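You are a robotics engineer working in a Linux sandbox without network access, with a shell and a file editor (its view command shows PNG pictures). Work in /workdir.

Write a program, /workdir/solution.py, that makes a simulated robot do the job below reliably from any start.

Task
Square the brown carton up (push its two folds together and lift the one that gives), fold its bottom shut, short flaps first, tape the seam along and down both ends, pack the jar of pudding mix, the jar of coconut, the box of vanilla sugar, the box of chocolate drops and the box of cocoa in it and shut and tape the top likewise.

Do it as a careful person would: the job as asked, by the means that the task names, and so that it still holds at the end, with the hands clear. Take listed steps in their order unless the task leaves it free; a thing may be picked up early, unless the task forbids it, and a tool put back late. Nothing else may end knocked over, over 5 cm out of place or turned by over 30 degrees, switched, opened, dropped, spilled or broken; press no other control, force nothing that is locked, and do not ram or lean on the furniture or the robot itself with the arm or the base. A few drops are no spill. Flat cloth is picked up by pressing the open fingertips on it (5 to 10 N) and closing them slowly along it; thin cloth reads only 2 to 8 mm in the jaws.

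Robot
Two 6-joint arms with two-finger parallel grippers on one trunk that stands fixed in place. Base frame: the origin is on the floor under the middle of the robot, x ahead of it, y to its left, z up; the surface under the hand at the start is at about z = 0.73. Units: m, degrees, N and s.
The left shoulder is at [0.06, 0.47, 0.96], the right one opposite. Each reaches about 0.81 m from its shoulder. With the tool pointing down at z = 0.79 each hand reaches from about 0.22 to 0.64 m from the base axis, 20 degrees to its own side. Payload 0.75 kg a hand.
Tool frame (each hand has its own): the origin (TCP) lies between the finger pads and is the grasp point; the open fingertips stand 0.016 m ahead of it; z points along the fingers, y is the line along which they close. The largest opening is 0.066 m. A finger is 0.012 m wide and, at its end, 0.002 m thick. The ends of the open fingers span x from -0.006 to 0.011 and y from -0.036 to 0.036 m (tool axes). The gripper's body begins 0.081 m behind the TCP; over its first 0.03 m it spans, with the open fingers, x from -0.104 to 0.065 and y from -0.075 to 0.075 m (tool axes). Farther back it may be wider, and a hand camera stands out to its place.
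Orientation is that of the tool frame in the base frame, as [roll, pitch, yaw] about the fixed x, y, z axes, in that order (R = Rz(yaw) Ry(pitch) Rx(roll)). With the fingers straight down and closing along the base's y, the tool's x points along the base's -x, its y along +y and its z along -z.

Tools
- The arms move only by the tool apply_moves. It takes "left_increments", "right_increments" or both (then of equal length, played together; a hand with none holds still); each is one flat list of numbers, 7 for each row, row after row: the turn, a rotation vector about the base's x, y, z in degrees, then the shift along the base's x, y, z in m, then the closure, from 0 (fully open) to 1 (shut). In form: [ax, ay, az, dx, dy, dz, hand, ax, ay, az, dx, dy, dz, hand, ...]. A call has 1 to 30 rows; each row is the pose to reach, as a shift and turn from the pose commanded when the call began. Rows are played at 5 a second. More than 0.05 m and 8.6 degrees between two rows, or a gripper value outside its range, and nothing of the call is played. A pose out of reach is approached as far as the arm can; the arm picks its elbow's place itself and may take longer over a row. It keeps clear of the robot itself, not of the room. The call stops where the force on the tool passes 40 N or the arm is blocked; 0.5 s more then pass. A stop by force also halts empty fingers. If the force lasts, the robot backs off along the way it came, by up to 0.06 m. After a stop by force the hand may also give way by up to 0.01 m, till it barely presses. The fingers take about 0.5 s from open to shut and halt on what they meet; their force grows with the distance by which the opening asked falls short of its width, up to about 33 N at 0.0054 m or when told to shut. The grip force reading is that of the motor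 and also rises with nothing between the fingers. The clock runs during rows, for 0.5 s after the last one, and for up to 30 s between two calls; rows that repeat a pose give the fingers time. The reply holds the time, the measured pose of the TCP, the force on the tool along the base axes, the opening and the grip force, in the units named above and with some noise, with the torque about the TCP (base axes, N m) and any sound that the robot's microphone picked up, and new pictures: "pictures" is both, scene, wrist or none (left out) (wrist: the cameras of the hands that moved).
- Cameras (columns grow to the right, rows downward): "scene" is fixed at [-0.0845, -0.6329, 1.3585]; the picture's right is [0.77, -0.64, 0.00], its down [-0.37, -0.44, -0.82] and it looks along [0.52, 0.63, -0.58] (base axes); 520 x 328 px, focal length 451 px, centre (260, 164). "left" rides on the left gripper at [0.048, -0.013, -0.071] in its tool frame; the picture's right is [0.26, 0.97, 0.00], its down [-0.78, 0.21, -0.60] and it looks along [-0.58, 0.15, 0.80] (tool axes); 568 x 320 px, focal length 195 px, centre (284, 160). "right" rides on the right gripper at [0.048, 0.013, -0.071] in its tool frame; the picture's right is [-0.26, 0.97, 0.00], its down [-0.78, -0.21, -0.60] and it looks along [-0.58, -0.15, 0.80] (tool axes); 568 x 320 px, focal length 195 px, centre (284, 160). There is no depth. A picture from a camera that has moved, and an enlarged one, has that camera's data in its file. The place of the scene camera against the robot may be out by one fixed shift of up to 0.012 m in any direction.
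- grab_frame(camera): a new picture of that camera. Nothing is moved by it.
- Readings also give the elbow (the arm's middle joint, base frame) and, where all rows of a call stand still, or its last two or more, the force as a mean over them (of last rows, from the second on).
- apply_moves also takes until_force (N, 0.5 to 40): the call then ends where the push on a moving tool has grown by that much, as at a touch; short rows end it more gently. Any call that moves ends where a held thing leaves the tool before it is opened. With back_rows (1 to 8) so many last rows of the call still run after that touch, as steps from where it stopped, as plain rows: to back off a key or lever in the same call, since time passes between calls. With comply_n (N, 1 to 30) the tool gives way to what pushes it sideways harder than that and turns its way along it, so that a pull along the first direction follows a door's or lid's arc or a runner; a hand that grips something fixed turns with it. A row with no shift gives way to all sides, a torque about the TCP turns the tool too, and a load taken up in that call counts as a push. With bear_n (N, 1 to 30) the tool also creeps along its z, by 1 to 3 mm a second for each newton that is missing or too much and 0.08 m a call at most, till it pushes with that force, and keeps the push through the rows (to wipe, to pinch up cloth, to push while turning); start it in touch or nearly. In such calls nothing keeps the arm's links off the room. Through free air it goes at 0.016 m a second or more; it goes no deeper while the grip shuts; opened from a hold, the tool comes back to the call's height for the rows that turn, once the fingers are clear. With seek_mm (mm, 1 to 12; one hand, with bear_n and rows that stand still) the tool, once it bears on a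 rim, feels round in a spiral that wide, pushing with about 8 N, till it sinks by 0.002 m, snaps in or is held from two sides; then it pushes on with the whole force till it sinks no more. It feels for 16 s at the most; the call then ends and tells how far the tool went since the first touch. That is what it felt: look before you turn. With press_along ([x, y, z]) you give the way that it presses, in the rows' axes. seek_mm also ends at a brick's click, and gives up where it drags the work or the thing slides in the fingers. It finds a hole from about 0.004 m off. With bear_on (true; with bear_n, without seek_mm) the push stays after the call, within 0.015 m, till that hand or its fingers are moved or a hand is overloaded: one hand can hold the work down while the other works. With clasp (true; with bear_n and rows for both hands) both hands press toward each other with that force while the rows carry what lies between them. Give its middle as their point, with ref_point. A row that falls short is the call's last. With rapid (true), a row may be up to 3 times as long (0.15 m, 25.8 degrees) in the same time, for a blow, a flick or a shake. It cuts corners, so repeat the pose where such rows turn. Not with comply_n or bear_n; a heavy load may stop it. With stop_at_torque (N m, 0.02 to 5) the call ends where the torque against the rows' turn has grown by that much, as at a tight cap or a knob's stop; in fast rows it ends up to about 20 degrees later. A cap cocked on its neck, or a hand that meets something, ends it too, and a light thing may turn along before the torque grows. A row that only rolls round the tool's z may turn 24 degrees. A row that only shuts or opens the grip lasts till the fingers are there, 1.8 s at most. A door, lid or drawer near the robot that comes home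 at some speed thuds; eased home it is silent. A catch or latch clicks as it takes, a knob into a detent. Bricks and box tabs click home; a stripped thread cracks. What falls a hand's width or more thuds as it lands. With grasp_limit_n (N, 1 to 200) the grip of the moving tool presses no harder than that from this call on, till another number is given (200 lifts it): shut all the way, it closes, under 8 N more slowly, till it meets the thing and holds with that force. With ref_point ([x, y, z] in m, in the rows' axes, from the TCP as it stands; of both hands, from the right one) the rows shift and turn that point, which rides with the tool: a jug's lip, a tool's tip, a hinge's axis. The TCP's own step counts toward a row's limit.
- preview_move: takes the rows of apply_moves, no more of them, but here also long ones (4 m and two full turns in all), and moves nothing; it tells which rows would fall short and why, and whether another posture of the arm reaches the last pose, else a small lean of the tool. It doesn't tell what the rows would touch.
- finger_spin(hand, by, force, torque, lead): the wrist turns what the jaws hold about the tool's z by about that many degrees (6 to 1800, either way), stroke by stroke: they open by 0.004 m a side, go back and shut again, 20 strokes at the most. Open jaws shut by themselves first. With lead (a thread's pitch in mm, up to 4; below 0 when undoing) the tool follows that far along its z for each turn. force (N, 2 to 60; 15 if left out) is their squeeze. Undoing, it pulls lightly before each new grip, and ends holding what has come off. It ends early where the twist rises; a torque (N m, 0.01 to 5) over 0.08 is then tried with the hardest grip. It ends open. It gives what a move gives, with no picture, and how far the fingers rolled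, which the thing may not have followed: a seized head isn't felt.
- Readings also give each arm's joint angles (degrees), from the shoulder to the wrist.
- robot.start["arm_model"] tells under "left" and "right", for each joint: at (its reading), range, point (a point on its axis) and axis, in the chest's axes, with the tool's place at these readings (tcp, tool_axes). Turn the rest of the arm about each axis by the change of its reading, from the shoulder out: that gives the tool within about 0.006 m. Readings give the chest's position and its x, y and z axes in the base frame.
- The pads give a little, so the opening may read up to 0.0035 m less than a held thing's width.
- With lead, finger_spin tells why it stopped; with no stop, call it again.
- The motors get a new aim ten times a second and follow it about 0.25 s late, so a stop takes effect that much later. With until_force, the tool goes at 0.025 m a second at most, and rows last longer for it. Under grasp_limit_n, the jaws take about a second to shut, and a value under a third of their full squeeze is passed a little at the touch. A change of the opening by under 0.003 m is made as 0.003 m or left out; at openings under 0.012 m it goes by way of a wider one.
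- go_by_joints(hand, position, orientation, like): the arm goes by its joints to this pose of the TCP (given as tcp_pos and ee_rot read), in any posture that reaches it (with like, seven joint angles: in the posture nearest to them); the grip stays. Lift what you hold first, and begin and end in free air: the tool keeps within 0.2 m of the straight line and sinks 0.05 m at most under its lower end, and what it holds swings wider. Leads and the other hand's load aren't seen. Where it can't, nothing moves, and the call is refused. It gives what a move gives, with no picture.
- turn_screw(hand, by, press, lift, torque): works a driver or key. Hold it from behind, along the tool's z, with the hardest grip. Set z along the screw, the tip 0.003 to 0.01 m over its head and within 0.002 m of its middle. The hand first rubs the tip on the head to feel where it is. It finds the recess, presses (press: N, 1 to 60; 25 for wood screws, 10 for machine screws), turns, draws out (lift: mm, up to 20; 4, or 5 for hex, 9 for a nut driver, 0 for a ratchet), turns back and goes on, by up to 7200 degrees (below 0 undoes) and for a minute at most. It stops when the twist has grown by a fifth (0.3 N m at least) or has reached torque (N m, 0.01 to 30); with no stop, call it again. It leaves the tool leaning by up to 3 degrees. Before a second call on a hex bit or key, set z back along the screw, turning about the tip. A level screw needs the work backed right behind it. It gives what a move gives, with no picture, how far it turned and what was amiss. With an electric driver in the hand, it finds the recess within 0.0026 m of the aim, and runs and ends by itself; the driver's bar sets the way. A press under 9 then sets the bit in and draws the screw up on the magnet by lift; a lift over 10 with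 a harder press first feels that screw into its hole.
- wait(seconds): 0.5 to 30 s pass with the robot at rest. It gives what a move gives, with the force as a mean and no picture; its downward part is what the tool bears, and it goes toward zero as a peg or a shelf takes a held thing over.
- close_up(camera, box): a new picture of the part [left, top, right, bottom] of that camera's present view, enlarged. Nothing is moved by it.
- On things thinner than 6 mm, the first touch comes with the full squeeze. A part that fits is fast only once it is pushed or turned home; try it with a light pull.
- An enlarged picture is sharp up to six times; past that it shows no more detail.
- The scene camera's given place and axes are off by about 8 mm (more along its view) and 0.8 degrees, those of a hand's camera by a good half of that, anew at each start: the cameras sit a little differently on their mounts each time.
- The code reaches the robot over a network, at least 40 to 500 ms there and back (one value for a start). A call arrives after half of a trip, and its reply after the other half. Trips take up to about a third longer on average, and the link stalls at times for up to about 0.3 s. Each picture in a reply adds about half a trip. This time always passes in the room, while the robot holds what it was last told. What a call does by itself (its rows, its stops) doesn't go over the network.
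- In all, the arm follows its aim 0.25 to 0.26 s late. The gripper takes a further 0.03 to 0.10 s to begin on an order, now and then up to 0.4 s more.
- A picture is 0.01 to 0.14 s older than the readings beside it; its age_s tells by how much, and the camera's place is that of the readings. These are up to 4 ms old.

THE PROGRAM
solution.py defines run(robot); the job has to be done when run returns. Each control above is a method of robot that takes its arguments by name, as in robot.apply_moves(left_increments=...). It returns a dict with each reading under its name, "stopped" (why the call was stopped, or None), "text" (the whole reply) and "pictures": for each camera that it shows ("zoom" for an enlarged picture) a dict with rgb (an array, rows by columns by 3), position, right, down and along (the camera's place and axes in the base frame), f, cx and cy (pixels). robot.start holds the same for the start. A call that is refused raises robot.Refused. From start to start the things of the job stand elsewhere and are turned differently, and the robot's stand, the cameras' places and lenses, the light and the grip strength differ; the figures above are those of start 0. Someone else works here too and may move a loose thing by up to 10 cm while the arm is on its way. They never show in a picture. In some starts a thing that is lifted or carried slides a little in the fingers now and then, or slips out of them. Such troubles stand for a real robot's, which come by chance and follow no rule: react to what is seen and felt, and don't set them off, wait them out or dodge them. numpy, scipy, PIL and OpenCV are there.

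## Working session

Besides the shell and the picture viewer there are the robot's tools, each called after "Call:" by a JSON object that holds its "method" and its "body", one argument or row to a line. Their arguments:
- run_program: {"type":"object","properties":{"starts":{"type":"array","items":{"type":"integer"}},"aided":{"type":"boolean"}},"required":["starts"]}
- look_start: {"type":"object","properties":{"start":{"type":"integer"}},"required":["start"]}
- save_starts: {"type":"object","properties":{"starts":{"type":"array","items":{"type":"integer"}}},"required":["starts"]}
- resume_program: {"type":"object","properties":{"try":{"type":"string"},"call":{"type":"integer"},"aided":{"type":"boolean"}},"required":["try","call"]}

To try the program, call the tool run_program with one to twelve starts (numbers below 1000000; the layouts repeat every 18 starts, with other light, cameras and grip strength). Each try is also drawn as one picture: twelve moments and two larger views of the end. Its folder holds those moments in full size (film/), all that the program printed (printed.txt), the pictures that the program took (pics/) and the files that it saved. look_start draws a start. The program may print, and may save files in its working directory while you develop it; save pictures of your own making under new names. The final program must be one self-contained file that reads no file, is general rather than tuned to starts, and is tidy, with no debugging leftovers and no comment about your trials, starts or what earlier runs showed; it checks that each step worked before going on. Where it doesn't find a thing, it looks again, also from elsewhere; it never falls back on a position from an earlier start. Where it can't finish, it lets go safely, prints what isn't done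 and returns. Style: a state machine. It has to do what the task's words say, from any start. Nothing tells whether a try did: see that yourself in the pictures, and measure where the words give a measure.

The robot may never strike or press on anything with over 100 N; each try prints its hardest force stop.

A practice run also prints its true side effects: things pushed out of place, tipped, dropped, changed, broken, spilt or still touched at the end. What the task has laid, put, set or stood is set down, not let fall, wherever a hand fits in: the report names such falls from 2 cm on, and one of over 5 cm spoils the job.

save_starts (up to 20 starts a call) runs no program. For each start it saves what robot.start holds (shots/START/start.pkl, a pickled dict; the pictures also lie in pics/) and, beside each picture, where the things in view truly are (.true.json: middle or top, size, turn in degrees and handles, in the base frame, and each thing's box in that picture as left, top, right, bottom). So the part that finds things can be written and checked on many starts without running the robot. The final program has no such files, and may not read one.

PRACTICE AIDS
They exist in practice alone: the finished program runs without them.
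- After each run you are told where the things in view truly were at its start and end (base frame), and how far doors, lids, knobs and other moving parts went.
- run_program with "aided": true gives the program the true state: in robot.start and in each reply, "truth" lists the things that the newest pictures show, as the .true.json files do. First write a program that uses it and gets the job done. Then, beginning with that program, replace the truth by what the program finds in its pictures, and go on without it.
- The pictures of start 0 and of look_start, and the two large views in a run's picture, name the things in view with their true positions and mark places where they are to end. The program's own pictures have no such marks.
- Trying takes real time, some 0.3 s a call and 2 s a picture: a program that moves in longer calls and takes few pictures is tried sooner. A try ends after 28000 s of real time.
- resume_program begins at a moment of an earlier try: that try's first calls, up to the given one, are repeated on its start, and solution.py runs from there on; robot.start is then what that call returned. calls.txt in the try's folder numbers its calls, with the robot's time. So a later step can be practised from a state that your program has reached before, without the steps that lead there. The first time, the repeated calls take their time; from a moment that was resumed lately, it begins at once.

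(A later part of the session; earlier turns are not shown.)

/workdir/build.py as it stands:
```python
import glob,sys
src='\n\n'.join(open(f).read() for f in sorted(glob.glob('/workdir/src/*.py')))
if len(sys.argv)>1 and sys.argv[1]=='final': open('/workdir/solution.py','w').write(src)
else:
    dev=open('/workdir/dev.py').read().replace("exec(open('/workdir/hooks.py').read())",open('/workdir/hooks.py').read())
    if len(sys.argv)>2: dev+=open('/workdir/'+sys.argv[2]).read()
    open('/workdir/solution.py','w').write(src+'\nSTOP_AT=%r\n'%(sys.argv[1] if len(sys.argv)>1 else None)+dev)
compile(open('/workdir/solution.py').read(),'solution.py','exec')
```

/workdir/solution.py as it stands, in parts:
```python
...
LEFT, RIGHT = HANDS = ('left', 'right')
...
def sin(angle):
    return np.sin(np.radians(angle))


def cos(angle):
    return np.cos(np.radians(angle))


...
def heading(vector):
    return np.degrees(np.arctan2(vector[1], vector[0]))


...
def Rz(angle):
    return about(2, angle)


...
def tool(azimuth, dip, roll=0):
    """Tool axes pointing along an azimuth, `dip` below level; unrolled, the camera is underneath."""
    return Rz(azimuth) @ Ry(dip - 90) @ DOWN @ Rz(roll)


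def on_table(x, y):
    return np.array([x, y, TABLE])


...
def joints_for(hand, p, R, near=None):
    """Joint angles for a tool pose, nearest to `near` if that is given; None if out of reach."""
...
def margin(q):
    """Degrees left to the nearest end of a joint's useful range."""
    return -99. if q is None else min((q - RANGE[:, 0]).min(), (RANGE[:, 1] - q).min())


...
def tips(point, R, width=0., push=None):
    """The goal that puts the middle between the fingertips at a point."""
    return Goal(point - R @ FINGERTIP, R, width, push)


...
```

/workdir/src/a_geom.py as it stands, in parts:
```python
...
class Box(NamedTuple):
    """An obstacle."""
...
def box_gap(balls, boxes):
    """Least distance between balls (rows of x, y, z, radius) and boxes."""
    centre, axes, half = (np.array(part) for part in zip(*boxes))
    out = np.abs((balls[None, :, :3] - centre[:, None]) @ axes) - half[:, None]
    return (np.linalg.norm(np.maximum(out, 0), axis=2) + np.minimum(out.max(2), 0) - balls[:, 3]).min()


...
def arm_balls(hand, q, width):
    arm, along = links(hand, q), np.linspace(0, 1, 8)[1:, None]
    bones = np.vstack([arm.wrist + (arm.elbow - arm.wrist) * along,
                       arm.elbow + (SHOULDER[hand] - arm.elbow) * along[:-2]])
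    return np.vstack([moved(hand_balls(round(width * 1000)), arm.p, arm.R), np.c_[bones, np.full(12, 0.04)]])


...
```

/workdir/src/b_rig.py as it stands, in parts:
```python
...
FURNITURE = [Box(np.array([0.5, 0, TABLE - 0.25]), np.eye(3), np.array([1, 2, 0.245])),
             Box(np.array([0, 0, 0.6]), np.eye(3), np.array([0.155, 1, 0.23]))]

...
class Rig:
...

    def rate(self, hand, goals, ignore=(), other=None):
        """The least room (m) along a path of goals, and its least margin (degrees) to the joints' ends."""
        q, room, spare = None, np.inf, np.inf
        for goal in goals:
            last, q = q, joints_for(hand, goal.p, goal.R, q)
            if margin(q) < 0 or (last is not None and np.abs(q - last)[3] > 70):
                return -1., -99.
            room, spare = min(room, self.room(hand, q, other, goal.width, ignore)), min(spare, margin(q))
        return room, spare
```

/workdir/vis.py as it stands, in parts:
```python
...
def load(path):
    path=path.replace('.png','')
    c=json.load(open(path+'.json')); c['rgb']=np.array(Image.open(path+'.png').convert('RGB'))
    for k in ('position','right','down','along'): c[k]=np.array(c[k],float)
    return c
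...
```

```bash
cd /workdir; cat dev.py hooks.py exp.py fake.py t18.py lg.sh off.py
```

```text
# ================= development hooks
import os, pickle, sys, time, types
np.set_printoptions(precision=3, suppress=True, linewidth=200)
_m = types.ModuleType('solmod'); sys.modules['solmod'] = _m
for _k, _v in list(globals().items()):
    if isinstance(_v, type) and _v.__module__ == Job.__module__: _v.__module__ = 'solmod'; setattr(_m, _k, _v)
class Spy:
    def __init__(s, robot): s.r = robot; s.n = 0; s.start = robot.start; s.Refused = robot.Refused; s.truth = {}; s.last = robot.start; s.note(robot.start); s.log = []
    def note(s, r):
        for t in r.get('truth') or []: s.truth[t['name']] = dict(t, at=s.n)
    def __getattr__(s, k):
        f = getattr(s.r, k)
        def g(**a):
            s.n += 1; r = f(**a); s.last = {**s.last, **r}; s.note(r)
            if r.get('stopped'): print('   STOP call', s.n, r['stopped'][:200])
            for l in r['text'].split('\n'):
                if 'as far as the arm can' in l and k != 'preview_move': print('   SHORT call', s.n, l[-200:])
            return r
        return g
def key(r): return np.r_[r['clock'] / 5, r['left_joint angles'], r['right_joint angles']]
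def save(job):
    spy = job.rig.robot; job.rig.wait(0.5); job.rig.robot = None; rd = job.rig.reading; job.rig.reading = {}
    pickle.dump((job, spy.n, spy.truth), open('/workdir/ck/' + '_'.join('%.1f' % v for v in key(spy.last)) + '.ck', 'wb')); job.rig.robot = spy; job.rig.reading = rd
def nearest(r):
    fs = [f for f in os.listdir('/workdir/ck') if f.endswith('.ck')]; d = [np.abs(np.array(f[:-3].split('_'), float) - key(r)) for f in fs]
    d = [e.max() + e[0] + e.sum() / 5 for e in d]; print('checkpoint distance', np.sort(d)[:2], 'clock', r['clock'])
    return '/workdir/ck/' + fs[int(np.argmin(d))]
exec(open('/workdir/hooks.py').read())
def run(robot):
    import traceback
    out = sys.stdout; sys.stdout = open('log.txt', 'w', buffering=1)
    try: run_(robot)
    except Exception: traceback.print_exc(file=sys.stdout, limit=-4)
    sys.stdout = out
def run_(robot):
    spy = Spy(robot); t0 = time.time()
    if robot.start['clock'] > 0:
        f = nearest(robot.start)
        old, spy.n, truth = pickle.load(open(f, 'rb')); spy.truth = {**truth, **spy.truth}; job = Job(spy)
        for o, n in ((old.rig, job.rig), (old, job)):
            for k, v in vars(n).items(): vars(o).setdefault(k, v)
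        job = old; job.rig.robot = spy; job.rig.reading = dict(robot.start); resumed(job)
    else: job = Job(spy)
    global JOB; JOB = job
    if 'experiment' in globals(): experiment(job)
    while job.state and job.state != STOP_AT:
        save(job); s = job.state; print(f'== {s} call {spy.n} t {spy.last["clock"]:.0f} real {time.time()-t0:.0f} cpu {time.process_time():.0f}', flush=True)
        job.step(); after(job, s)
    save(job); print(f'== END {job.state} call {spy.n} t {spy.last["clock"]:.0f} real {time.time()-t0:.0f} cpu {time.process_time():.0f}')
def resumed(job): pass
def flap_truth(spy, fresh=6):
    o = {}
    for k, t in spy.truth.items():
        if 'now' in t and 'carton' in k and t['at'] > spy.n - fresh:
            w = k.split()[2:]
            if w[1] == 'wall': o['w'] = round(180 - t['now'], 1) if w[0] == 'back' else t['now']
            elif abs(t['now']) > 0.3: o[w[0][0] + w[1][0].upper()] = t['now']
    return o
def true_carton(spy, fresh=6):
    th = flap_truth(spy, 999).get('w', 2.)
    d = np.array([0, -cos(th), sin(th)]); n = np.array([0, sin(th), cos(th)]); h = Z * CARD; V = Y * 0.11; A = []; B = []
    M = {'front': (h / 2, -Z, 0.0505), 'back': (h * 1.5 + 0.15 * d, Z, 0.0505), 'left': (h + V + 0.075 * d + 0.00175 * n, n, 0.047), 'right': (h - V + 0.075 * d - 0.00175 * n, -n, 0.047)}
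    for k, t in spy.truth.items():
        if 'now' in t and 'carton' in k and t['at'] > spy.n - fresh:
            w = k.split()[2:]; c, n, e = M[w[0]]
            if w[1] == 'wall': A.append(c); B.append(t['centre']); continue
            sg = 1 if w[1] == 'top' else -1
            A += [c + sg * e * X, c + sg * (e + 0.0375 * cos(t['now'])) * X - n * 0.0375 * sin(t['now'])]; B += [t['pivot'], t['centre']]
    if len(A) < 5: return None
    A = np.array(A); B = np.array(B); G = Rotation.align_vectors(B - B.mean(0), A - A.mean(0))[0].as_matrix(); C = B.mean(0) - G @ A.mean(0)
    if abs(G[2, 0]) < 0.7: return np.r_[C[:2], heading(G[:, 0]), np.degrees(np.arccos(min(1, G[2, 2])))]
    mid = C + G @ (M['front'][0] + M['back'][0]) / 2
    return np.r_[mid[:2], (heading(G[:, 1]) - 45) % 180 + 45, np.degrees(np.arccos(min(1, abs(G[2, 0]))))]
def note(tag, *values, look=True):
    rig = JOB.rig; spy = rig.robot; s = ''
    if look and spy.truth and not OFFLINE:
        rig.call('grab_frame', camera='scene'); t = true_carton(spy, 1); s = ' '.join(f'{k}={v}' for k, v in sorted(flap_truth(spy, 1).items())) + f' at {t}'
    mm = lambda v: (np.asarray(v) * 1000).round(1) if np.abs(v).max() < 0.3 else np.round(v, 2)
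    lag = [((rig.pose(h)[0] - rig.arm[h].p) * 1000).round() for h in HANDS]
    print('  ', tag, f'#{spy.n}', *map(mm, values), '|', s, '| lag', *lag, 'F', *[round(norm(rig.reading[h + '_wrist_force'])) for h in HANDS])
OFFLINE = False
def thing_error(spy, t):
    c = [v for k, v in spy.truth.items() if t.name.split()[-1] in k]
    if not c or t.place is None: return 'unknown'
    v = min(c, key=lambda v: norm(v['centre'][:2] - t.place[:2]))
    return f"{((t.place[:2] - v['centre'][:2]) * 1000).round()} {0 if 'jar' in t.name else wrap(t.place[2] - v['yaw'], 180):.1f} tilt {v['tilt']}"
_fit = fit; LAST = []
def fit(views, model, x, spread, colour, reaches):
    f = _fit(views, model, x, spread, colour, reaches); LAST.append(f)
    if len(x) > 20: print('calibration quality', round(f.quality, 2), 'L', f.x[3:9].round(1), (f.x[9:12]*1000).round(), 'R', f.x[15:21].round(1), (f.x[21:24]*1000).round())
    return f
def bare_views(views):
    for v in views: v.scores = {}; vars(v).pop('colours', None)
    return views
_find = Job.find_things
def find_things(job, views):
    pickle.dump((bare_views(views), job.carton, job.sight.errors, job.rig.robot.truth, job.rig.robot.log), open('survey.pkl', 'wb')); _find(job, views)
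Job.find_things = find_things
_measure = Carton.measure
def measure(c, views, spread):
    LAST.clear(); was = c.numbers.copy(); good = _measure(c, views, spread); f = max(LAST, key=lambda f: f.quality); spy = JOB.rig.robot; t = true_carton(spy, 3) if spy.truth else None
    print('   measured', f'#{spy.n}', good, f'q {f.quality:.2f}/{len(LAST)}', f.x[:2], f.x[2:].round(1), 'doubt', (f.doubt[:2] * 1000).round(1), *(() if t is None else ('err', ((f.x[:3] - t[:3]) * [1000, 1000, 1]).round(1), ' '.join(f'{k}={v}' for k, v in sorted(flap_truth(spy, 3).items())))))
    pickle.dump((bare_views(views), c.rest, was, spread, f), open(f'm{spy.n}.pkl', 'wb'))
    return good
Carton.measure = measure
_sees = Job.sees
def sees(job, thing, views, reach=0.16):
    LAST.clear(); was = thing.place; good = _sees(job, thing, views, reach); spy = job.rig.robot
    print('   sees', f'#{spy.n}', thing.name, good, f'q {LAST[0].quality:.2f}/{len(LAST)} moved', ((thing.place - was) * [1000, 1000, 1]).round(), 'err', thing_error(spy, thing))
    if len(LAST) > 1: pickle.dump((bare_views(views), thing, was), open(f's{spy.n}.pkl', 'wb'))
    return good
Job.sees = sees
_travel = Rig.travel
def travel(rig, goals, settle=0):
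    _travel(rig, goals, 0)
    for h in goals: a = rig.arm[h]; rig.robot.log.append((h, a.q.copy(), rig.joints(h) - a.q, a.way.copy(), rig.reading[h + '_wrist_force']))
    for _ in range(settle): rig.settle(*goals)
Rig.travel = travel
def after(job, state):
    spy = job.rig.robot
    if state == 'survey' and spy.truth and job.state == 'clear':
        print('  ', '; '.join(f'{t.name.split()[-1]} {thing_error(spy, t)[:-7]}' for t in job.goods + [job.gun]))
        t = spy.truth.get('carton leaflet'); b = job.rig.obstacles['leaflet']
        print('   leaflet', (b.centre - b.axes @ [0.05, 0, 0.15])[:2], round(heading(b.axes[:, 0])), t and ((np.array(t['centre']) - Rz(t['yaw'] + 90)[:, 0] * 0.0965)[:2], t['yaw'] + 90), 'edge', round(job.edge, 3), job.opening_place, job.work_place, job.packing_place)

_save = save
def save(job):
    _save(job); pickle.dump(job.rig.robot.log, open('travel.pkl', 'wb'))
def experiment(job):
    rig = job.rig; dice = np.random.default_rng(0); out = []
    for hand in HANDS:
        rig.anchor(hand); arm = rig.arm[hand]; n = 0
        while n < 130:
            p = np.array([dice.uniform(0.18, 0.42), dice.uniform(-0.35, 0.1) * MIRROR[hand], dice.uniform(0.74, 0.95)])
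            R = tool(dice.uniform(-30, 110) * MIRROR[hand], dice.uniform(-5, 90), dice.uniform(-120, 120)); q = joints_for(hand, p, R, arm.q)
            if margin(q) < 5 or abs(q[3]) > 120: continue
            b = arm_balls(hand, q, 0.03); g = box_gap(b, FURNITURE[1:])
            if not -0.02 < g < 0.04 or box_gap(b, FURNITURE[:1]) < 0: continue
            n += 1
            try: r = rig.robot.preview_move(**{hand + '_increments': [float(v) for v in (*turn_of(R @ arm.sent[1].T), *(p - arm.sent[0]), 0.55)]}); out.append((hand, q, g, r['text']))
            except rig.robot.Refused as e: out.append((hand, q, g, str(e)))
    pickle.dump(out, open('prev.pkl', 'wb')); job.state = None
"""kinematic stand-in for the robot, to catch plain errors offline"""
import pickle,numpy as np,solution as S
from scipy.spatial.transform import Rotation
class Fake:
    class Refused(Exception): pass
    def __init__(s,start=0):
        s.start=pickle.load(open(f'/workdir/shots/{start}/start.pkl','rb')); s.r=dict(s.start); s.cmd={h:(np.array(s.r[h+'_tcp_pos']),Rotation.from_euler('xyz',s.r[h+'_ee_rot'],degrees=True).as_matrix()) for h in S.HANDS}; s.q={h:np.delete(s.r[h+'_joint angles'],2) for h in S.HANDS}
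    def apply_moves(s,pictures=None,**a):
        for h in S.HANDS:
            if h+'_increments' not in a: continue
            rows=np.reshape(a[h+'_increments'],(-1,7)); p0,R0=s.cmd[h]
            for w in rows: p,R=p0+w[3:6],S.turn(w[:3])@R0; s.q[h]=S.follow(h,p,R,s.q[h])
            s.cmd[h]=p,R; s.r.update({h+'_tcp_pos':p,h+'_ee_rot':Rotation.from_matrix(R).as_euler('xyz',degrees=True),h+'_joint angles':np.insert(s.q[h],2,0),h+'_opening':(1-w[6])*0.066})
        s.r['clock']+=len(rows)/5+0.8; return dict(s.r)
    def go_by_joints(s,hand,position,orientation,like): return dict(s.r)
    def wait(s,seconds): s.r['clock']+=seconds; return dict(s.r)
    def grab_frame(s,camera):
        pic=dict(s.start['pictures'][camera])
        if camera!='scene': p,A=S.lens_pose(camera,s.q[camera],np.zeros(12)); pic.update(position=p,right=A[0],down=A[1],along=A[2])
        s.r['clock']+=0.4; return dict(s.r,pictures={camera:pic})
from fake import *
import time,sys
S.OFFLINE=True
views,c,err,truth,log=pickle.load(open('runs/067_start7/survey.pkl','rb'))
f=Fake(7); j=S.JOB=S.Job(S.Spy(f)); j.rig.robot.truth=truth; j.carton=S.Carton('lying',[*c,2]); t=time.time()
S._find(j,views); j.choose_places(); j.state='clear'; S.after(j,'survey'); print(time.time()-t)
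S.Job.sees=lambda *a:True; S.Carton.measure=lambda *a:True; S.Job.check_hold=lambda *a:None
g=S.Rig.grip; S.Rig.grip=lambda r,h,w:g(r,h,w)*0+0.047
while j.state: s=j.state; t=time.time(); j.step(); print(s,round(f.r['clock']),round(time.time()-t,1),[t.place.round(2) for t in j.goods] if s=='clear' else '')
# lg.sh [lines] [width] [run]
n=${3:-$(ls -d /workdir/runs/* | tail -1 | sed 's/.*runs.//; s/_.*//')}
for d in /workdir/runs/${n}_*; do echo "### $(basename $d)"; cut -c1-${2:-200} $d/log.txt | tail -${1:-40}; done
import pickle,glob,numpy as np,cv2,solution as S
from solution import *
from PIL import Image
def draw(view,parts,pose=None,gain=1.2,colour=None):
    im=np.clip(view.rgb*gain,0,255).astype(np.uint8); im[view.blind>0]=im[view.blind>0]//2+np.uint8([0,0,60])
    if colour: im[...,1]=np.maximum(im[...,1],(view.score(colour)*200).astype(np.uint8))
    for p in parts:
        uv,d=view.project(p,pose)
        if d.min()>0.02: cv2.polylines(im,[np.round(cv2.convexHull(uv.astype(np.float32))*16).astype(np.int32)],True,(0,255,255),1,cv2.LINE_AA,4)
    return cv2.resize(im,(568,320))
def sheet(ims,cols=3,f='view/m.png',scale=1):
    ims=list(ims); ims+=[ims[0]*0]*(-len(ims)%cols); M=np.vstack([np.hstack(ims[i:i+cols]) for i in range(0,len(ims),cols)])
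    Image.fromarray(cv2.resize(M,None,fx=scale,fy=scale,interpolation=cv2.INTER_AREA)).save(f)
```

```bash
cd /workdir; cat st.py col.py old064.py
```

```text
from rig import *
z=Z; TABLE=0.73
def low(p,R,op):  # the tip of the finger on the -y side at p
    return (p-R@[0.002,-op/2,0.016],R,1-op/0.066)
def model(th):
    d=np.array([0,-cs(th),sn(th)]); n=np.array([0,sn(th),cs(th)]); h=np.array([0,0,0.0035]); V=np.array([0,0.11,0])
    return {'front':(h/2,-Z,0.0505),'back':(h*1.5+0.15*d,Z,0.0505),'left':(h+V+0.075*d+0.00175*n,n,0.047),'right':(h-V+0.075*d-0.00175*n,-n,0.047)}
TH=[2.]
def true_pose(r):
    T={t['name'][13:]:t for t in r['truth'] if t['name'].startswith('brown carton ') and 'now' in t}
    for k in ('left wall','right wall','back wall'):
        if k in T: TH[0]=180-T[k]['now'] if k=='back wall' else T[k]['now']
    M=model(TH[0]); A=[]; B=[]; U=np.array([1.,0,0])
    for k,t in T.items():
        w=k.split(); c,n,e=M[w[0]]
        if w[1]=='wall': A.append(c); B.append(t['centre']); continue
        sg=1 if w[1]=='top' else -1
        A+=[c+sg*e*U,c+sg*(e+0.0375*cs(t['now']))*U-n*0.0375*sn(t['now'])]; B+=[t['pivot'],t['centre']]
    A=np.array(A); B=np.array(B); G=Rot.align_vectors(B-B.mean(0),A-A.mean(0))[0].as_matrix()
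    return B.mean(0)-G@A.mean(0),G
def fr(b):
    C,G=true_pose(b.look('scene')); C[2]=TABLE; return C,Rz(np.degrees(np.arctan2(G[1,0],G[0,0])))
def rep(b,tag,cam='scene'):
    r=b.look(cam); b.save()
    try: C,G=true_pose(r); M=C+G@(model(TH[0])['front'][0]+model(TH[0])['back'][0])/2; s=f'mid {M.round(3)} u {G[:,0].round(2)} v {G[:,1].round(2)}'
    except Exception: s=''
    print(tag,angs(r),'|',s,'FL',b.force(L).round(),'FR',b.force(R_).round(),b.err(L)[:3].round(),b.err(R_)[:3].round())
def up(b,h,d): return {h:(b.arm[h].p+z*d,None)}
def drag(b,C1,yaw):
    C,G=fr(b); G1=Rz(yaw); o=np.array([0,-0.11,0.])
    b.jump(R_,C+G@o+z*0.12,G@DOWN)
    b.go({R_:(C+G@o+z*0.04,G@DOWN,0)},{R_:(C+G@o+z*0.015,None),'step':0.008},{R_:(C1+G1@o+z*0.015,G1@DOWN),'step':0.012},{R_:(C1+G1@o+z*0.12,None)})
def pry(b):
    C,G=fr(b); u,v,_=G.T; P=lambda a,c,h: C+G@[a,c,h]; V=0.02
    RL=frame(u*sn(30)-v*sn(15)-z*0.83,u); RR=frame(v*cs(52)-z*sn(52),v)
    b.jump(L,*tip(P(-0.14,V,0.1),RL)[:2]); b.jump(R_,*tip(P(-0.112,-0.275,0.08),RR)[:2])
    b.go({L:tip(P(-0.14,V,0.015),RL)},{L:tip(P(-0.14,V,-0.003),RL),'step':0.005})
    zl=b.pose(L)[0][2]; dz=zl-tip(P(0,0,0),RL)[0][2]; print('dz',dz)
    b.go({L:tip(P(-0.137,V,dz+0.009),RL)},{L:tip(P(-0.133,V,dz+0.0055),RL)},step=0.004); print('over',b.pose(L)[0][2]-zl)
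    b.go({L:tip(P(-0.121,V,dz+0.0055),RL)},step=0.004); print('push',b.pose(L)[0][2]-zl)
    b.go({L:tip(P(-0.123,V,dz-0.011),RL)},step=0.004); print('pin',b.pose(L)[0][2]-zl)
    C,G=fr(b); u,v,_=G.T
    b.go({R_:tip(P(-0.112,-0.275,0.015),RR)},{R_:tip(P(-0.112,-0.275,0.0),RR),'step':0.005},{R_:tip(P(-0.112,-0.25,0.001),RR),'step':0.005}); rep(b,'under')
    arc=lambda th,bias=0.018: {R_:tip(P(-0.110,-0.11-0.15*cs(th)+bias,0.15*sn(th)-0.008),RR)}
    b.go(arc(10),arc(20),arc(30),step=0.006); rep(b,30)
    b.go(arc(40),step=0.006); rep(b,40)
    b.go(arc(50),step=0.006); rep(b,50)
    b.go(arc(40,0.01),arc(30,0.0),arc(25,-0.02),{R_:tip(P(-0.11,-0.28,0.12),RR)},step=0.01); rep(b,'back')
    b.go({L:tip(P(-0.14,V,0.012),RL)},{L:tip(P(-0.16,V,0.06),RL)},{L:tip(P(-0.16,V+0.05,0.16),RL)},step=0.012); rep(b,'free')
def square(b,legs):
    C,G=fr(b); u,v,_=G.T; P=lambda a,c,h: C+G@[a,c,h]
    hl=lambda el: frame(-v*cs(el)-z*sn(el),v)
    RL=hl(52); RR=frame(v*cs(72)-z*sn(72),v)
    b.jump(L,*tip(P(0,0.13,0.12),RL)[:2]); b.jump(R_,*low(P(0,-0.28,0.12),RR,0.066)[:2])
    def right(th):
        top=0.007+0.15*sn(th); s=0.02
        y=-0.11-0.15*cs(th)-0.0035*sn(th)+s/np.tan(np.radians(max(th,72)))
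        return low(P(0,y+np.interp(th,[15,30,90,110],[0.005,0.012,0.006,0.003]),top-s+np.interp(th,[60,90],[0.0,-0.012])),RR,0.066)
    def left(th):
        k=np.interp(th,[92,100],[0,1])
        return tip(P(0,0.111+0.05*k,-0.003+0.02*k),RL)
    a=legs[0]
    b.go({L:tip(P(0,0.125,0.0),RL),R_:low(P(0,-0.272,0.15*sn(a)-0.013),RR,0.066)},step=0.015)
    b.go({L:left(a),R_:right(a)},step=0.006); rep(b,'set')
    for a,e in zip(legs,legs[1:]):
        b.go(*[{L:left(t),R_:right(t)} for t in np.linspace(a,e,int(abs(e-a)/3)+1)[1:]]); rep(b,e)
    b.go({L:tip(P(0,0.17,0.1),RL),R_:(b.arm[R_].p-v*0.02+z*0.04,None)},{R_:(b.arm[R_].p-v*0.08+z*0.08,None)}); rep(b,'free')
def overbend(b,th0,th1,hold):
    C,G=fr(b); u,v,_=G.T; P=lambda a,c,h: C+G@[a,c,h]
    RR=frame(v*cs(72)-z*sn(72),v)
    def right(th,dz):
        top=0.007+0.15*sn(th); s=0.02
        y=-0.11-0.15*cs(th)-0.0035*sn(th)+s/np.tan(np.radians(max(th,72)))
        return {R_:low(P(0,y,top-s+dz),RR,0.066)}
    b.go(right(th0-4,0.03)); b.go(right(th0-2,0),right(th0,-0.012),*[right(t,-0.014) for t in np.arange(th0+2,th1+1,3)],step=0.008); rep(b,th1)
    if hold: b.r.wait(seconds=hold); rep(b,'held')
    b.go(*[right(t,-0.005) for t in np.arange(th1,85,-4)],right(80,0.01),right(78,0.04)); rep(b,'free')
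def stand(b,S,yaw):
    C,G=fr(b); u,v,_=G.T; P=lambda a,c,h: C+G@[a,c,h]
    vm=-0.15*cs(TH[0]); R0=frame(u,-z); p0=P(-0.10,vm,0.1555)
    q=ik(R_,p0-u*0.06,R0,flip=0); print(q)
    b.go(up(b,R_,0.1)); b.jump(R_,p0-u*0.06+z*0.06,R0,q=ik(R_,p0-u*0.06+z*0.06,R0,q))
    b.go({R_:(p0-u*0.06,R0,0.3)},{R_:(p0,R0),'step':0.015},fine=1); b.go({R_:(None,None,1),'rows':3}); print('open',b.last['right_opening'])
    y0=np.degrees(np.arctan2(u[1],u[0])); p1=S+Rz(yaw)@[0.077,0,0]; keys=[]
    for a in np.arange(5,91,5):
        k=a/90; p=p0+(p1-p0)*k; p[2]=TABLE+0.2255*sn(a)+0.1555*cs(a)+0.015
        keys.append({R_:(p,Rz((yaw-y0)*k)@rotv(v*a)@R0)})
    b.go(*keys[:9]); rep(b,'half'); b.go(*keys[9:]); rep(b,'hang')
    b.go(up(b,R_,-0.017),step=0.005); rep(b,'down'); b.go({R_:(None,None,0.4),'rows':3},up(b,R_,0.06)); rep(b,'stood')
def seat(b):
    """centre on the table and axes (x along the seam) of the standing carton"""
    C,G=true_pose(b.look('scene')); M=C+G@(model(TH[0])['front'][0]+model(TH[0])['back'][0])/2
    a=np.degrees(np.arctan2(G[1,1],G[0,1])); a=a%180
    return np.array([M[0],M[1],TABLE]),Rz(a)
def shorts(b,legs,H=0.1725):
    S,G=seat(b); t=G[:,0]; side={L:1,R_:-1}
    def pose(h,f,r=0.052):
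        e=side[h]*t; d=-e*sn(f)+z*cs(f); n=e*cs(f)+z*sn(f)
        el=np.interp(f,[0,90,135],[45,55,62])
        return tip(S+e*0.11+z*H+d*r+n*0.005,frame(-e*cs(el)-z*sn(el),e*side[h]))
    for h in side:
        p,R,g=pose(h,-25); b.jump(h,p+z*0.06,R)
    b.go({h:pose(h,-25) for h in side}); a=-25
    for e,hold in legs:
        b.go(*[{h:pose(h,f) for h in side} for f in np.linspace(a,e,int(abs(e-a)/8)+2)[1:]]); a=e
        if hold: b.r.wait(seconds=hold)
        rep(b,e)
from nav import *
def stamp(b,tag): print('TIME',tag,'sim',b.last['clock'],'real',round(time.time()-b.t0))
def standing(b,S,al,top=0.252): b.world['carton']=box([S[0],S[1],TABLE+top/2],al,[0.115,0.08,top/2])
def yaw_of(G): return np.degrees(np.arctan2(G[1,0],G[0,0]))
def twist(b,S1,al1,H=0.176):
    S,G=seat(b); al=yaw_of(G); standing(b,S,al)
    g=lambda S,al,h: (S+Rz(al)@[0,0.077,H+0.055+h],Rz(al)@DOWN)
    b.travel(R_,*g(S,al,0.05),0.3); b.go({R_:g(S,al,0)},fine=1); b.go({R_:(None,None,1),'rows':3})
    b.go({R_:g(S,al,0.005)},*[{R_:g(S+(S1-S)*k,al+(al1-al)*k,0.006)} for k in (0.25,0.5,0.75,1)],{R_:g(S1,al1,-0.002)},step=0.015)
    b.go({R_:(None,None,0.4),'rows':3},{R_:g(S1,al1,0.06)}); standing(b,S1,al1); rep(b,'twisted')
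def longs(b,legs,H=0.176):
    S,G=seat(b); al=yaw_of(G); t,n,_=G.T; side={L:-1,R_:1}; standing(b,S,al,H+0.076)
    RT={L:tool(al+120,45,0),R_:tool(al-90,50,0)}
    def pose(h,f,r=0.052):
        e=side[h]*n; d=-e*sn(f)+z*cs(f); m=e*cs(f)+z*sn(f)
        return tip(S+e*0.077+z*H+d*r+m*np.interp(f,[0,90],[0.005,-0.004]),RT[h])
    for h in side: b.travel(h,*pose(h,-30))
    b.trim(list(side)); rep(b,'there'); a=-30
    for e,hold in legs:
        b.go(*[{h:pose(h,f) for h in side} for f in np.linspace(a,e,int(abs(e-a)/8)+2)[1:]]); a=e
        if hold: b.r.wait(seconds=hold)
        rep(b,e)
def prongs(b,H=0.1728,hold=6):
    S,G=seat(b); al=yaw_of(G); side={L:1,R_:-1}; standing(b,S,al,H+0.079)
    K=lambda *a: {h:prong(S,al,H,sg,*a)[0] for h,sg in side.items()}
    for h,w in K(-0.035,0.018,0.075,25,0.066).items(): b.travel(h,*w)
    b.go(K(0.025,0.026,0.022,25,0.066),step=0.015,fine=1); rep(b,'astride')
    b.go(K(0.03,0.028,-0.006,35,0.066),step=0.008); rep(b,'shorts')
    b.go(K(0.03,0.04,-0.006,48,0.066),K(0.03,0.052,-0.006,54,0.066),step=0.006); rep(b,30)
    b.go(K(0.03,0.062,-0.004,58,0.06),K(0.025,0.066,0,62,0.055),step=0.006); rep(b,55)
    b.go(K(-0.014,0.072,-0.008,70,0.066),step=0.008); rep(b,'out')
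    b.go(K(-0.014,0.078,-0.03,70,0.066),K(-0.014,0.08,-0.048,70,0.066),step=0.008); rep(b,'down')
    b.r.wait(seconds=hold)
    b.go(K(-0.02,0.07,0.0,70,0.066),K(-0.06,0.05,0.06,60,0.066)); rep(b,'free')
def hold(b,S,al,H,x=0.085):
    t=Rz(al)[:,0]; R=tool(al+180,42,0); P=lambda h,w: tip(S+t*x+z*(H+h),R,1-w/0.066)
    b.travel(L,*P(0.075,0.066)); b.go({L:P(0.045,0.066)},fine=1)
    b.go({L:P(0.025,0.06)},{L:P(0.01,0.04)},{L:P(-0.008,0.028)},step=0.006); rep(b,'held')
def getgun(b):
    b.travel(R_,[0.42,-0.55,0.95],DOWN,0); g=thing(b.look('right'),'red tape gun'); print(g)
    G=Rz(g['yaw']); p=np.array(g['centre'])+G@GP; b.home=(p,G)
    for dy in (0,4,-4,8,-8):
        R=Rz(dy)@G@Ry(6)@GR; qs=[ik(R_,p+z*h,R,flip=0) for h in (0,0.05,0.1)]
        if max(abs(q[3]) for q in qs)<166 and np.ptp([q[3] for q in qs])<90: break
    print(dy,qs); b.world['gun']=box(g['centre'],g['yaw'],[0.16,0.065,0.03])
    b.travel(R_,p+z*0.07,R,0.2); b.go({R_:(p+z*0.03,R)},fine=1); b.go({R_:(p,R)},step=0.01,fine=1); print(b.err(R_))
    b.go({R_:(None,None,1),'rows':3}); b.go(up(b,R_,0.1),step=0.012,pictures='wrist'); b.gun=True; del b.world['gun']
    print('gun',b.last['right_opening'],thing(b.last,'red tape gun'),b.pose(R_)[0])
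def spread(b,H=0.1728):
    S,G=seat(b); al=yaw_of(G); t,n,_=G.T; standing(b,S,al,H+0.079)
    RR=Rz(al-90)@DOWN; RL=tool(al+145,46,-28); RY=tool(al-90,50,0)
    W=lambda h,w,y=0.021: tip(S+n*y+z*(H+h),RR,1-w/0.066)
    def at(e,f,r,x,soft):
        d=-e*sn(f)+z*cs(f); m=e*cs(f)+z*sn(f)
        return S+t*x+e*0.077+z*(H+0.003)+d*r+m*0.004+np.interp(f,[0,25],[0,1])*(-e*cs(f)*soft-z*sn(f)*0.01)
    X=lambda f,w=0.066,dn=0,r=0.047: low(at(-n,f,r,0.035,0.024)+n*dn,RL,w)
    Y=lambda f,dn=0: tip(at(n,f,0.058,0.02,0.008)+n*dn,RY)
    b.travel(R_,*W(0.09,0.04,0.004)); b.travel(L,*X(-25))
    b.go({R_:W(0.03,0.04,0.004)},fine=1); b.go({R_:W(0.0,0.04,0.004)},{R_:W(0.0,0.04)},step=0.01); b.go({R_:W(0.0,0.066)}); b.go({R_:W(-0.021,0.066)},step=0.006); rep(b,'down')
    b.go(*[{L:X(f,r=0.057)} for f in (-16,-8,0,8,16,24,32,40,48,56,64,72,78)]); rep(b,78)
    b.r.wait(seconds=4)
    b.go(*[{L:X(f,r=0.057)} for f in (64,50)],{L:X(38,r=0.057),R_:W(-0.012,0.066)},{L:X(26),R_:W(-0.008,0.066)},{L:X(12)}); rep(b,12)
    b.go({R_:W(-0.005,0.04)},{R_:W(0.11,0.04,0.004)}); rep(b,'out')
    b.travel(R_,*Y(-30)); b.go({R_:Y(-10)},{R_:Y(2),L:X(22)},step=0.01); rep(b,'there')
    b.go(*[{L:X(f),R_:Y(8)} for f in (30,40,50,60)]); rep(b,60)
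    b.go(*[{L:X(f),R_:Y(np.interp(f,[70,95],[8,-2]))} for f in (70,80,90,100)],{L:X(100,0.056)}); rep(b,100); print(b.last['left_opening'])
    b.go(*[{R_:Y(f),L:X(100,0.056,np.interp(f,[0,20],[0,0.014]))} for f in (4,10,16,24,32)]); rep(b,32)
    b.go(*[{R_:Y(f),L:X(100,0.056,0.014*cs(f))} for f in (40,48,56,64)]); rep(b,64)
    b.go(*[{R_:Y(f),L:X(100,0.056,0.014*cs(f))} for f in (72,80,90,95)]); rep(b,95)
    b.r.wait(seconds=8)
    b.go({L:X(100,0.066)},{L:X(80),R_:Y(80)},{L:X(65),R_:Y(65)},{L:X(50),R_:Y(50)},{L:X(30),R_:Y(30)},step=0.012); b.go({h:(b.arm[h].p+z*0.07,None) for h in SG}); rep(b,'free')
def tapes(b,tag,cam='scene'):
    rep(b,tag,cam); r=b.last
    print('    ',[t for t in r['truth'] if 'tape' in t['name']])
def heard(r): return ''.join(l[6:] for l in r['text'].split('\n') if l.startswith('heard'))
class Taper:
    def __init__(s,b,S,al,H,side=0.):
        s.b=b; s.G=Rz(al); s.o=S+z*H+s.G[:,1]*side; s.off=np.zeros(3)
    def at(s):
        p,R=s.b.pose(R_); Gg=R@GR.T; return (p+Gg@(ROL-GP)-s.o)@s.G
    def to(s,a,h,pitch,press=(0,0),learn=(1,1,1),step=0.008,tag='',rows=1):
        b=s.b; want=np.array([a,0,h]); b.arm[R_].point=GR.T@(ROL-GP); q0=b.arm[R_].q
        r=b.go({R_:(*gunpose(s.o+s.G@(want+s.off),s.G[:,0],pitch),1,s.G@[press[0],0,press[1]]),'rows':rows},step=step,turn=3); m=s.at()
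        s.off+=0.6*(want-m)*learn; q=q6(r,R_)
        print('  ',tag,'want',(want*1000).round(),'at',(m*1000).round(),'off',(s.off*1000).round(),'p',pitch,'Tq',round(np.array(r['right_torque'])@s.G[:,1],2),'dq',(q-ik(R_,*b.arm[R_].sent,q)).round(1)[3:],'op',b.last['right_opening'],heard(r))
        return m
from kin import *
Z=np.array([0,0,1.])
def _hand(op):
    s=[]
    for zz in np.arange(0.012,-0.08,-0.008):
        w=0.002+(0.016-zz)*0.28
        for sg in (-1,1): s.append([0.002,sg*(op/2+w/2),zz,max(w/2,0.006+0.06*(0.016-zz))])
    for y in np.linspace(-0.058,0.058,7):
        for x in (-0.01,0.01): s.append([x,y,-0.096,0.019])
    for x,zz in ((-0.05,-0.115),(-0.068,-0.105),(-0.087,-0.105),(-0.08,-0.125)):
        for y in (-0.008,0.008): s.append([x,y,zz,0.02])
    for y in (-0.013,0.013): s+=[[0.05,y,-0.078,0.017],[0.04,y,-0.098,0.02]]
    for zz in (-0.13,-0.16,-0.2): s.append([0,0,zz,0.04])
    return np.array(s)
def hand(p,R,op=0.):
    s=_hand(op); return np.c_[p+s[:,:3]@R.T,s[:,3]]
def arm(h,q,op=0.):
    p,R,e,w=fk(h,q,True); t=np.linspace(0,1,8)[:,None]
    return np.vstack([hand(p,R,op),np.c_[w+(e-w)*t,np.full(8,0.038)],np.c_[SH[h]+(e-SH[h])*t,np.full(8,0.04)]])
def gap(a,b): return (np.linalg.norm(a[:,None,:3]-b[None,:,:3],axis=2)-a[:,None,3]-b[None,:,3]).min()
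def boxgap(a,c,G,half):
    d=np.abs((a[:,:3]-c)@G)-half
    return (np.linalg.norm(np.maximum(d,0),axis=1)+np.minimum(d.max(1),0)-a[:,3]).min()
GP=np.array([-0.047,-0.0176,-0.005]); GR=Ry(-53)@DOWN@Rz(180); ROL=np.array([0.141,-0.050,0])
def gunspheres():
    s=[[x,-0.0176,0,0.016] for x in np.linspace(-0.14,-0.03,8)]
    for zz in (-0.014,0.014):
        s+=[[0.033+0.038*cs(a),0.01+0.038*sn(a),zz,0.016] for a in range(0,360,30)]
        s+=[[0.141,-0.05,zz,0.0125],[0.12,-0.037,zz,0.013],[0.1,-0.025,zz,0.014],[0.13,-0.025,zz,0.008]]
    return np.array(s)
GS=gunspheres()
def gunpose(roller,T,pitch):
    x=-T*cs(pitch)-Z*sn(pitch); y=-T*sn(pitch)+Z*cs(pitch); G=np.column_stack([x,y,np.cross(x,y)])
    return roller+G@(GP-ROL),G@GR
def gun(p,R):
    G=R@GR.T; return np.c_[p+(GS[:,:3]-GP)@G.T,GS[:,3]]
def tool(az,el,roll):
    """pointing along azimuth az, el below the horizontal; roll 0: camera underneath (DOWN tilted forward)"""
    return Rz(az)@Ry(el-90)@DOWN@Rz(roll)
def prong(S,al,H,sg,ai,li,hi,rho,w,psi=10,el=45):
    """sg=+1: hand at the +t end; one fingertip at (ai,li,hi) on the short flap, the other outside the long flap"""
    t=np.array([cs(al),sn(al),0]); n=np.array([-sn(al),cs(al),0]); A=-sg*t; Lat=sg*n
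    o=S+sg*t*0.111-Lat*0.0767+Z*H; P=o+A*ai+Lat*li+Z*(0.002+hi)
    R=tool(np.degrees(np.arctan2(A[1],A[0]))-psi,el,rho); d=R[:,1]; O=P+d*w-o-Z*0.002
    return (P+d*w/2-R@[0.002,0,0.016],R,1-w/0.066),(O@A,O@Lat,O[2],np.degrees(np.arctan2(O@Lat,O[2])+np.arcsin(0.004/np.hypot(O@Lat,O[2]))),np.hypot(O@Lat,O[2]))
import sys,time; sys.path.insert(0,'/workdir')
from st import *
def run(robot):
    b=Nav(robot); stamp(b,0); b.gun=True; b.arm[R_].grip=1
    S,G=seat(b); al=yaw_of(G); standing(b,S,al,0.18); T,n,_=G.T; H=0.178; E=0.126
    b.anchor(R_); t=Taper(b,S,al,H,-0.007); t.off=np.array([-0.002,-0.005,0.013])
    def see(tag,P):
        rep(b,tag); zoom(robot,'scene',b.pics['scene'],P,0.11)
    b.go({L:(b.arm[L].p-T*0.04+z*0.004,None)},{L:(b.arm[L].p-T*0.04-z*0.006,None)},step=0.008)
    t.to(-0.14,-0.052,78); m=t.to(-0.135,-0.052,78)
    for i in range(8):
        m0=m; m=t.to(m[0],-0.05,78,(2.5,0),(0,1,1),tag='seek')
        if m[0]-m0[0]<0.001 and i: break
    a0=m[0]; F=6.5; m=t.to(a0+0.006,-0.05,78,(F,0),(0,1,1),tag='press',rows=3)
    while m[2]<0.025:
        m=t.to(a0+0.008,m[2]+(0.01 if m[2]<-0.012 else 0.004),78,(F,0),(0,1,1),tag='wall')
        if m[2]<-0.002: a1=m[0]
        elif m[0]>a1+0.01: break
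    see('up',S+z*H-T*0.1)
    m=t.to(m[0]+0.01,m[2]+0.003,78,(3,-2),(0,1,0),tag='edge')
    pit=lambda a: round(np.interp(a,[-0.07,0.09],[78,32]))
    def top(end):
        nonlocal m
        while m[0]<end: a=m[0]+0.02; m=t.to(a,m[2],pit(a),(1.5,-F),(0.5,1,0),tag='top')
    top(-0.075); see('mid',S+z*H-T*0.05)
    b.go(up(b,L,0.04),{L:(b.arm[L].p+z*0.05+T*0.07-n*0.06,None)},step=0.012)
    RL=tool(al+120,45,0); P=lambda h: tip(S-n*0.052-T*0.02+z*(H+h),RL)
    top(0.03)
    b.travel(L,*P(0.04)); b.go({L:P(0.01)},{L:P(-0.018)},step=0.008); see('rehold',S+z*H)
    top(0.085); h0=m[2]
    while m[2]>h0-0.005 and m[0]<0.16: m=t.to(m[0]+0.008,h0,32,(0,-F),(0.3,1,0),tag='far')
    t.off[0]=0; a0=m[0]-0.006
    m=t.to(a0,m[2],32,(-4,-2),(0,1,0),tag='round',rows=2)
    while m[2]>h0-0.06: m=t.to(max(m[0],a0-0.02),m[2]-0.01,32,(-F,0),(0,1,1),tag='down')
    see('down',S+z*H+T*0.1)
    for p in (40,48,56,64): m=t.to(m[0],m[2],p,(-3,0),(0,1,1),tag='cut')
    t.to(0.15,-0.05,50,step=0.015); t.to(0.17,-0.05,50,step=0.015); t.to(0.17,0.1,50,step=0.02); b.go(up(b,L,0.04))
    pickle.dump(b.log,open('log.pkl','wb'))
    b.travel(L,[0.35,0.2,1.05],DOWN); see('clear',S+z*H+T*0.05)
    b.travel(R_,*aim(R_,S-T*0.11+z*(H-0.03)+n*0.1,al-30,35,0.3)); rep(b,'view',R_)
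```

View /workdir/start0/pics/000_scene.png

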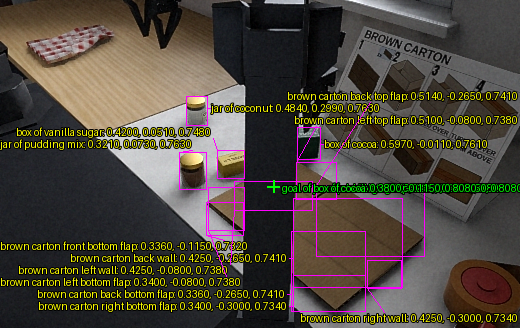

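```bash
cd /workdir; cat > t30.py <<'E'
import pickle,numpy as np,solution as S,collections,re
d=pickle.load(open('runs/073_start10/prev.pkl','rb'))
c=collections.Counter(re.sub(r'[-\d.]+','#',t[3])[-160:] for t in d)
for k,v in c.most_common(6): print(v,repr(k))
bad=np.array(["body" in t[3] for t in d]); ok=np.array(["every row is in reach" in t[3] for t in d])
B=[S.arm_balls(h,q,0.03) for h,q,g,t in d]
res=[]
for x in np.arange(0.12,0.2,0.005):
  for z in np.arange(0.80,0.9,0.005):
    box=[S.Box(np.array([0,0,z-0.3]),np.eye(3),np.array([x,1,0.3]))]
    g=np.array([S.box_gap(b,box) for b in B])
    res.append((int((bad&(g>0)).sum()*2+(ok&(g<0)).sum()),int((bad&(g>0)).sum()),int((ok&(g<0)).sum()),round(x,3),round(z,3)))
for r in sorted(res)[:8]: print(r)
print(bad.sum(),ok.sum())
_,_,_,x,z=sorted(res)[0]
box=[S.Box(np.array([0,0,z-0.3]),np.eye(3),np.array([x,1,0.3]))]
for (h,q,g0,t),b,bd,o in zip(d,B,bad,ok):
    g=S.box_gap(b,box)
    if (bd and g>0) or (o and g<-0.006):
        i=np.argmin([S.box_gap(b[k:k+1],box) for k in range(len(b))]); print(h,bd,round(g,3),i,b[i].round(3),t[-90:] if bd else '')
E
python t30.py
```

```text
89 'every row is in reach'
61 "bot's body; short by # m and # degrees; no clear posture reaches the last pose from here; it does with the tool turned by [#, #, #] degrees about the base axes)"
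21 "right hand would fall short: row # (row #: the arm would meet the robot's body; short by # m and # degrees; no clear posture reaches the last pose from here)"
20 "left hand would fall short: row # (row #: the arm would meet the robot's body; short by # m and # degrees; no clear posture reaches the last pose from here)"
17 'ft hand would fall short: row # (row #: joint # at its end (# is at the shoulder); short by # m and # degrees; another posture of the arm reaches the last pose)'
17 ' shoulder); short by # m and # degrees; no clear posture reaches the last pose from here; it does with the tool turned by [#, #, #] degrees about the base axes)'
(38, 4, 30, np.float64(0.19), np.float64(0.84))
(40, 11, 18, np.float64(0.185), np.float64(0.835))
(41, 3, 35, np.float64(0.185), np.float64(0.845))
(42, 8, 26, np.float64(0.185), np.float64(0.84))
(42, 8, 26, np.float64(0.19), np.float64(0.835))
(44, 2, 40, np.float64(0.195), np.float64(0.84))
(44, 13, 18, np.float64(0.18), np.float64(0.84))
(45, 6, 33, np.float64(0.195), np.float64(0.835))
105 89
left False -0.014 46 [ 0.194 -0.002  0.828  0.018] 
left True 0.004 6 [0.197 0.337 0.848 0.007] from here; it does with the tool turned by [-2.0, 12.0, -9.0] degrees about the base axes)
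left False -0.009 51 [ 0.201 -0.056  0.869  0.04 ] 
left True 0.0 1 [ 0.181 -0.053  0.845  0.005]  from here; it does with the tool turned by [-6.0, 14.0, 0.0] degrees about the base axes)
left False -0.011 48 [0.196 0.107 0.844 0.018] 
left False -0.02 52 [0.198 0.155 0.859 0.04 ] 
left False -0.02 48 [0.169 0.283 0.838 0.018] 
left False -0.016 52 [0.203 0.066 0.86  0.04 ] 
left False -0.014 48 [0.186 0.318 0.844 0.018] 
left False -0.013 52 [0.211 0.043 0.857 0.04 ] 
left False -0.012 48 [0.161 0.219 0.846 0.018] 
right True 0.019 0 [ 0.206 -0.342  0.858  0.005]  from here; it does with the tool turned by [-13.0, 5.0, 7.0] degrees about the base axes)
right False -0.019 52 [ 0.211 -0.269  0.845  0.04 ] 
right False -0.008 46 [ 0.173 -0.005  0.85   0.018] 
right False -0.013 52 [ 0.217 -0.015  0.839  0.04 ] 
right False -0.007 52 [ 0.223 -0.099  0.841  0.04 ] 
right True 0.003 1 [ 0.197 -0.329  0.843  0.005] rom here; it does with the tool turned by [-14.0, -4.0, -3.0] degrees about the base axes)
right False -0.007 46 [ 0.196 -0.186  0.849  0.018] 
right False -0.021 52 [ 0.208 -0.182  0.843  0.04 ] 
right False -0.007 46 [ 0.154 -0.053  0.851  0.018] 
right False -0.01 48 [ 0.198 -0.304  0.815  0.018] 
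right False -0.009 37 [ 0.175 -0.197  0.848  0.017] 
```

```bash
cd /workdir; python - <<'E'
import re
s=open('src/b_rig.py').read()
s=s.replace("Box(np.array([0, 0, 0.6]), np.eye(3), np.array([0.155, 1, 0.23]))","Box(np.array([0, 0, 0.6]), np.eye(3), np.array([0.183, 1, 0.24]))")
old=s[s.index("    def rate(self"):]
new='''    def rate(self, hand, goals, ignore=(), other=None):
        """The least room (m) along a path of goals, and its least margin (degrees) to a joint's end or a straight wrist."""
        q, room, spare = None, np.inf, np.inf
        for goal in goals:
            last, q = q, joints_for(hand, goal.p, goal.R, q)
            if margin(q) < 0 or (last is not None and np.abs(q - last)[3] > 70):
                return -1., -99.
            room, spare = min(room, self.room(hand, q, other, goal.width, ignore)), min(spare, margin(q), abs(q[4]))
        return room, spare
'''
s=s.replace(old,new); open('src/b_rig.py','w').write(s)
E
python build.py None
cat > t31.py <<'E'
# shorts at seam 150: orientation search
from solution import *
import sys
def flaps(S,al,H):
    G=Rz(al); return [Box(S+G@[0,s*0.0768,H+0.0375],G,np.array([0.111,0.002,0.0375])) for s in (1,-1)]+[Box(S+G@[0,s*0.0768,H/2],G,np.array([0.113,0.002,H/2])) for s in (1,-1)]+[Box(S+G@[s*0.112,0,H/2-0.002],G,np.array([0.002,0.078,H/2-0.002])) for s in (1,-1)]
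for hand,sg in ((RIGHT,-1),(LEFT,1)):
  res=[]
  for az,dip,roll,off in itertools.product(range(-60,61,10),range(45,80,5),range(-180,180,15),(-0.02,0,0.02)):
    worst=[9,99,9]
    for x,H,end in ((0.38,0.176,130),(0.455,0.176,130),(0.38,0.103,112),(0.455,0.103,112)):
        S=on_table(x,-0.14); al=150; t,n,_=Rz(al).T; e=sg*t; R=tool(heading(-e)+az,dip,roll); q=None
        for f in (-25,45,90,end):
            d=-e*sin(f)+Z*cos(f); m=e*cos(f)+Z*sin(f)
            g=tips(S+e*0.11+Z*(H-0.0035)+d*0.052+m*0.005+n*off,R); q=joints_for(hand,g.p,g.R,q)
            if margin(q)<0: worst=[-1,-1,-1]; break
            b=arm_balls(hand,q,0); 
            worst[0]=min(worst[0],box_gap(b[4:],flaps(S,al,H))); worst[1]=min(worst[1],margin(q),abs(q[4]),q[2]-25); 
            worst[2]=min(worst[2],box_gap(b,FURNITURE))
        if worst[1]<0: break
    res.append((min(worst[0],0.02)*1000+min(worst[1],25)/2+min(worst[2],0.02)*1000,az,dip,roll,off,np.round(worst,3),None if q is None else q.round()))
  for r in sorted(res,key=lambda r:-r[0])[:10]: print(hand,r)
E
time python t31.py
```

```text
right (np.float64(30.42327049181951), -50, 75, -135, 0.02, array([ 0.   , 20.785,  0.088]), array([ 27.,  38.,  79.,  17.,  60., 144.]))
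right (np.float64(30.361691645283447), -60, 75, -150, 0.02, array([-0.002, 25.977,  0.088]), array([ 27.,  36.,  82.,  16.,  56., 139.]))
right (np.float64(30.167398115032682), 30, 65, -105, 0.02, array([ 0.01 , -0.502,  0.116]), array([ 31.,  42.,  62.,  13.,  97., 105.]))
right (np.float64(28.543410481140064), -60, 75, 0, -0.02, array([ 0.009, -1.905,  0.117]), array([ 29.,  40.,  63.,  14.,  70., -65.]))
right (np.float64(28.13059031339234), -60, 70, 0, -0.02, array([0.004, 8.657, 0.088]), array([ 28.,  42.,  72.,  21.,  58., -72.]))
right (np.float64(27.11935613750748), -60, 70, 30, -0.02, array([0.003, 7.706, 0.088]), array([ 28.,  42.,  72.,  21.,  58., -42.]))
right (np.float64(26.792955627942693), -60, 70, 60, -0.02, array([0.003, 7.287, 0.088]), array([ 28.,  42.,  72.,  21.,  58., -12.]))
right (np.float64(26.380050212154707), -60, 65, 0, -0.02, array([-0.001, 15.532,  0.088]), array([ 27.,  41.,  75.,  28.,  55., -78.]))
right (np.float64(26.282458311629544), -60, 75, 15, -0.02, array([ 0.008, -2.913,  0.116]), array([ 29.,  40.,  63.,  14.,  70., -50.]))
right (np.float64(25.99759722277532), -60, 70, 15, -0.02, array([0.002, 8.132, 0.088]), array([ 28.,  42.,  72.,  21.,  58., -57.]))
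left (np.float64(32.39876866548187), -10, 60, 135, 0, array([ 0.006, 13.067,  0.028]), array([  63.,   56.,   49.,  -15.,   48., -104.]))
left (np.float64(31.3700096661601), -30, 60, 105, 0.02, array([ 0.006, 10.404,  0.047]), array([  61.,   57.,   47.,   -1.,   46., -103.]))
left (np.float64(31.174663460986146), -30, 55, 120, 0.02, array([ 0.003, 16.639,  0.027]), array([  61.,   53.,   56.,   -1.,   35., -118.]))
left (np.float64(30.631762242052325), -10, 60, -45, 0, array([ 0.005, 11.544,  0.056]), array([ 63.,  56.,  48., -15.,  49.,  75.]))
left (np.float64(30.546667789485646), -20, 55, -45, 0.02, array([ 0.003, 15.592,  0.047]), array([ 63.,  54.,  54., -12.,  38.,  65.]))
left (np.float64(29.999225378311575), -20, 55, 135, 0, array([ 0.001, 18.564,  0.02 ]), array([  62.,   51.,   60.,  -12.,   35., -116.]))
left (np.float64(29.986970165645975), 0, 55, -30, -0.02, array([ 0.002, 16.937,  0.055]), array([ 64.,  53.,  56., -27.,  44.,  79.]))
left (np.float64(29.91580003391326), -10, 55, 15, 0.02, array([ 0.003, 13.356,  0.046]), array([ 65.,  57.,  49., -21.,  44.,  21.]))
left (np.float64(29.88532483160379), -10, 60, 120, 0, array([ 0.004, 12.562,  0.036]), array([ 63.,  56.,  48., -15.,  48., -89.]))
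left (np.float64(29.853553551121742), -20, 60, 120, 0.02, array([0.006, 8.461, 0.035]), array([  63.,   58.,   45.,   -9.,   48., -103.]))
real	0m23.262s
user	0m23.003s
sys	0m0.092s
```

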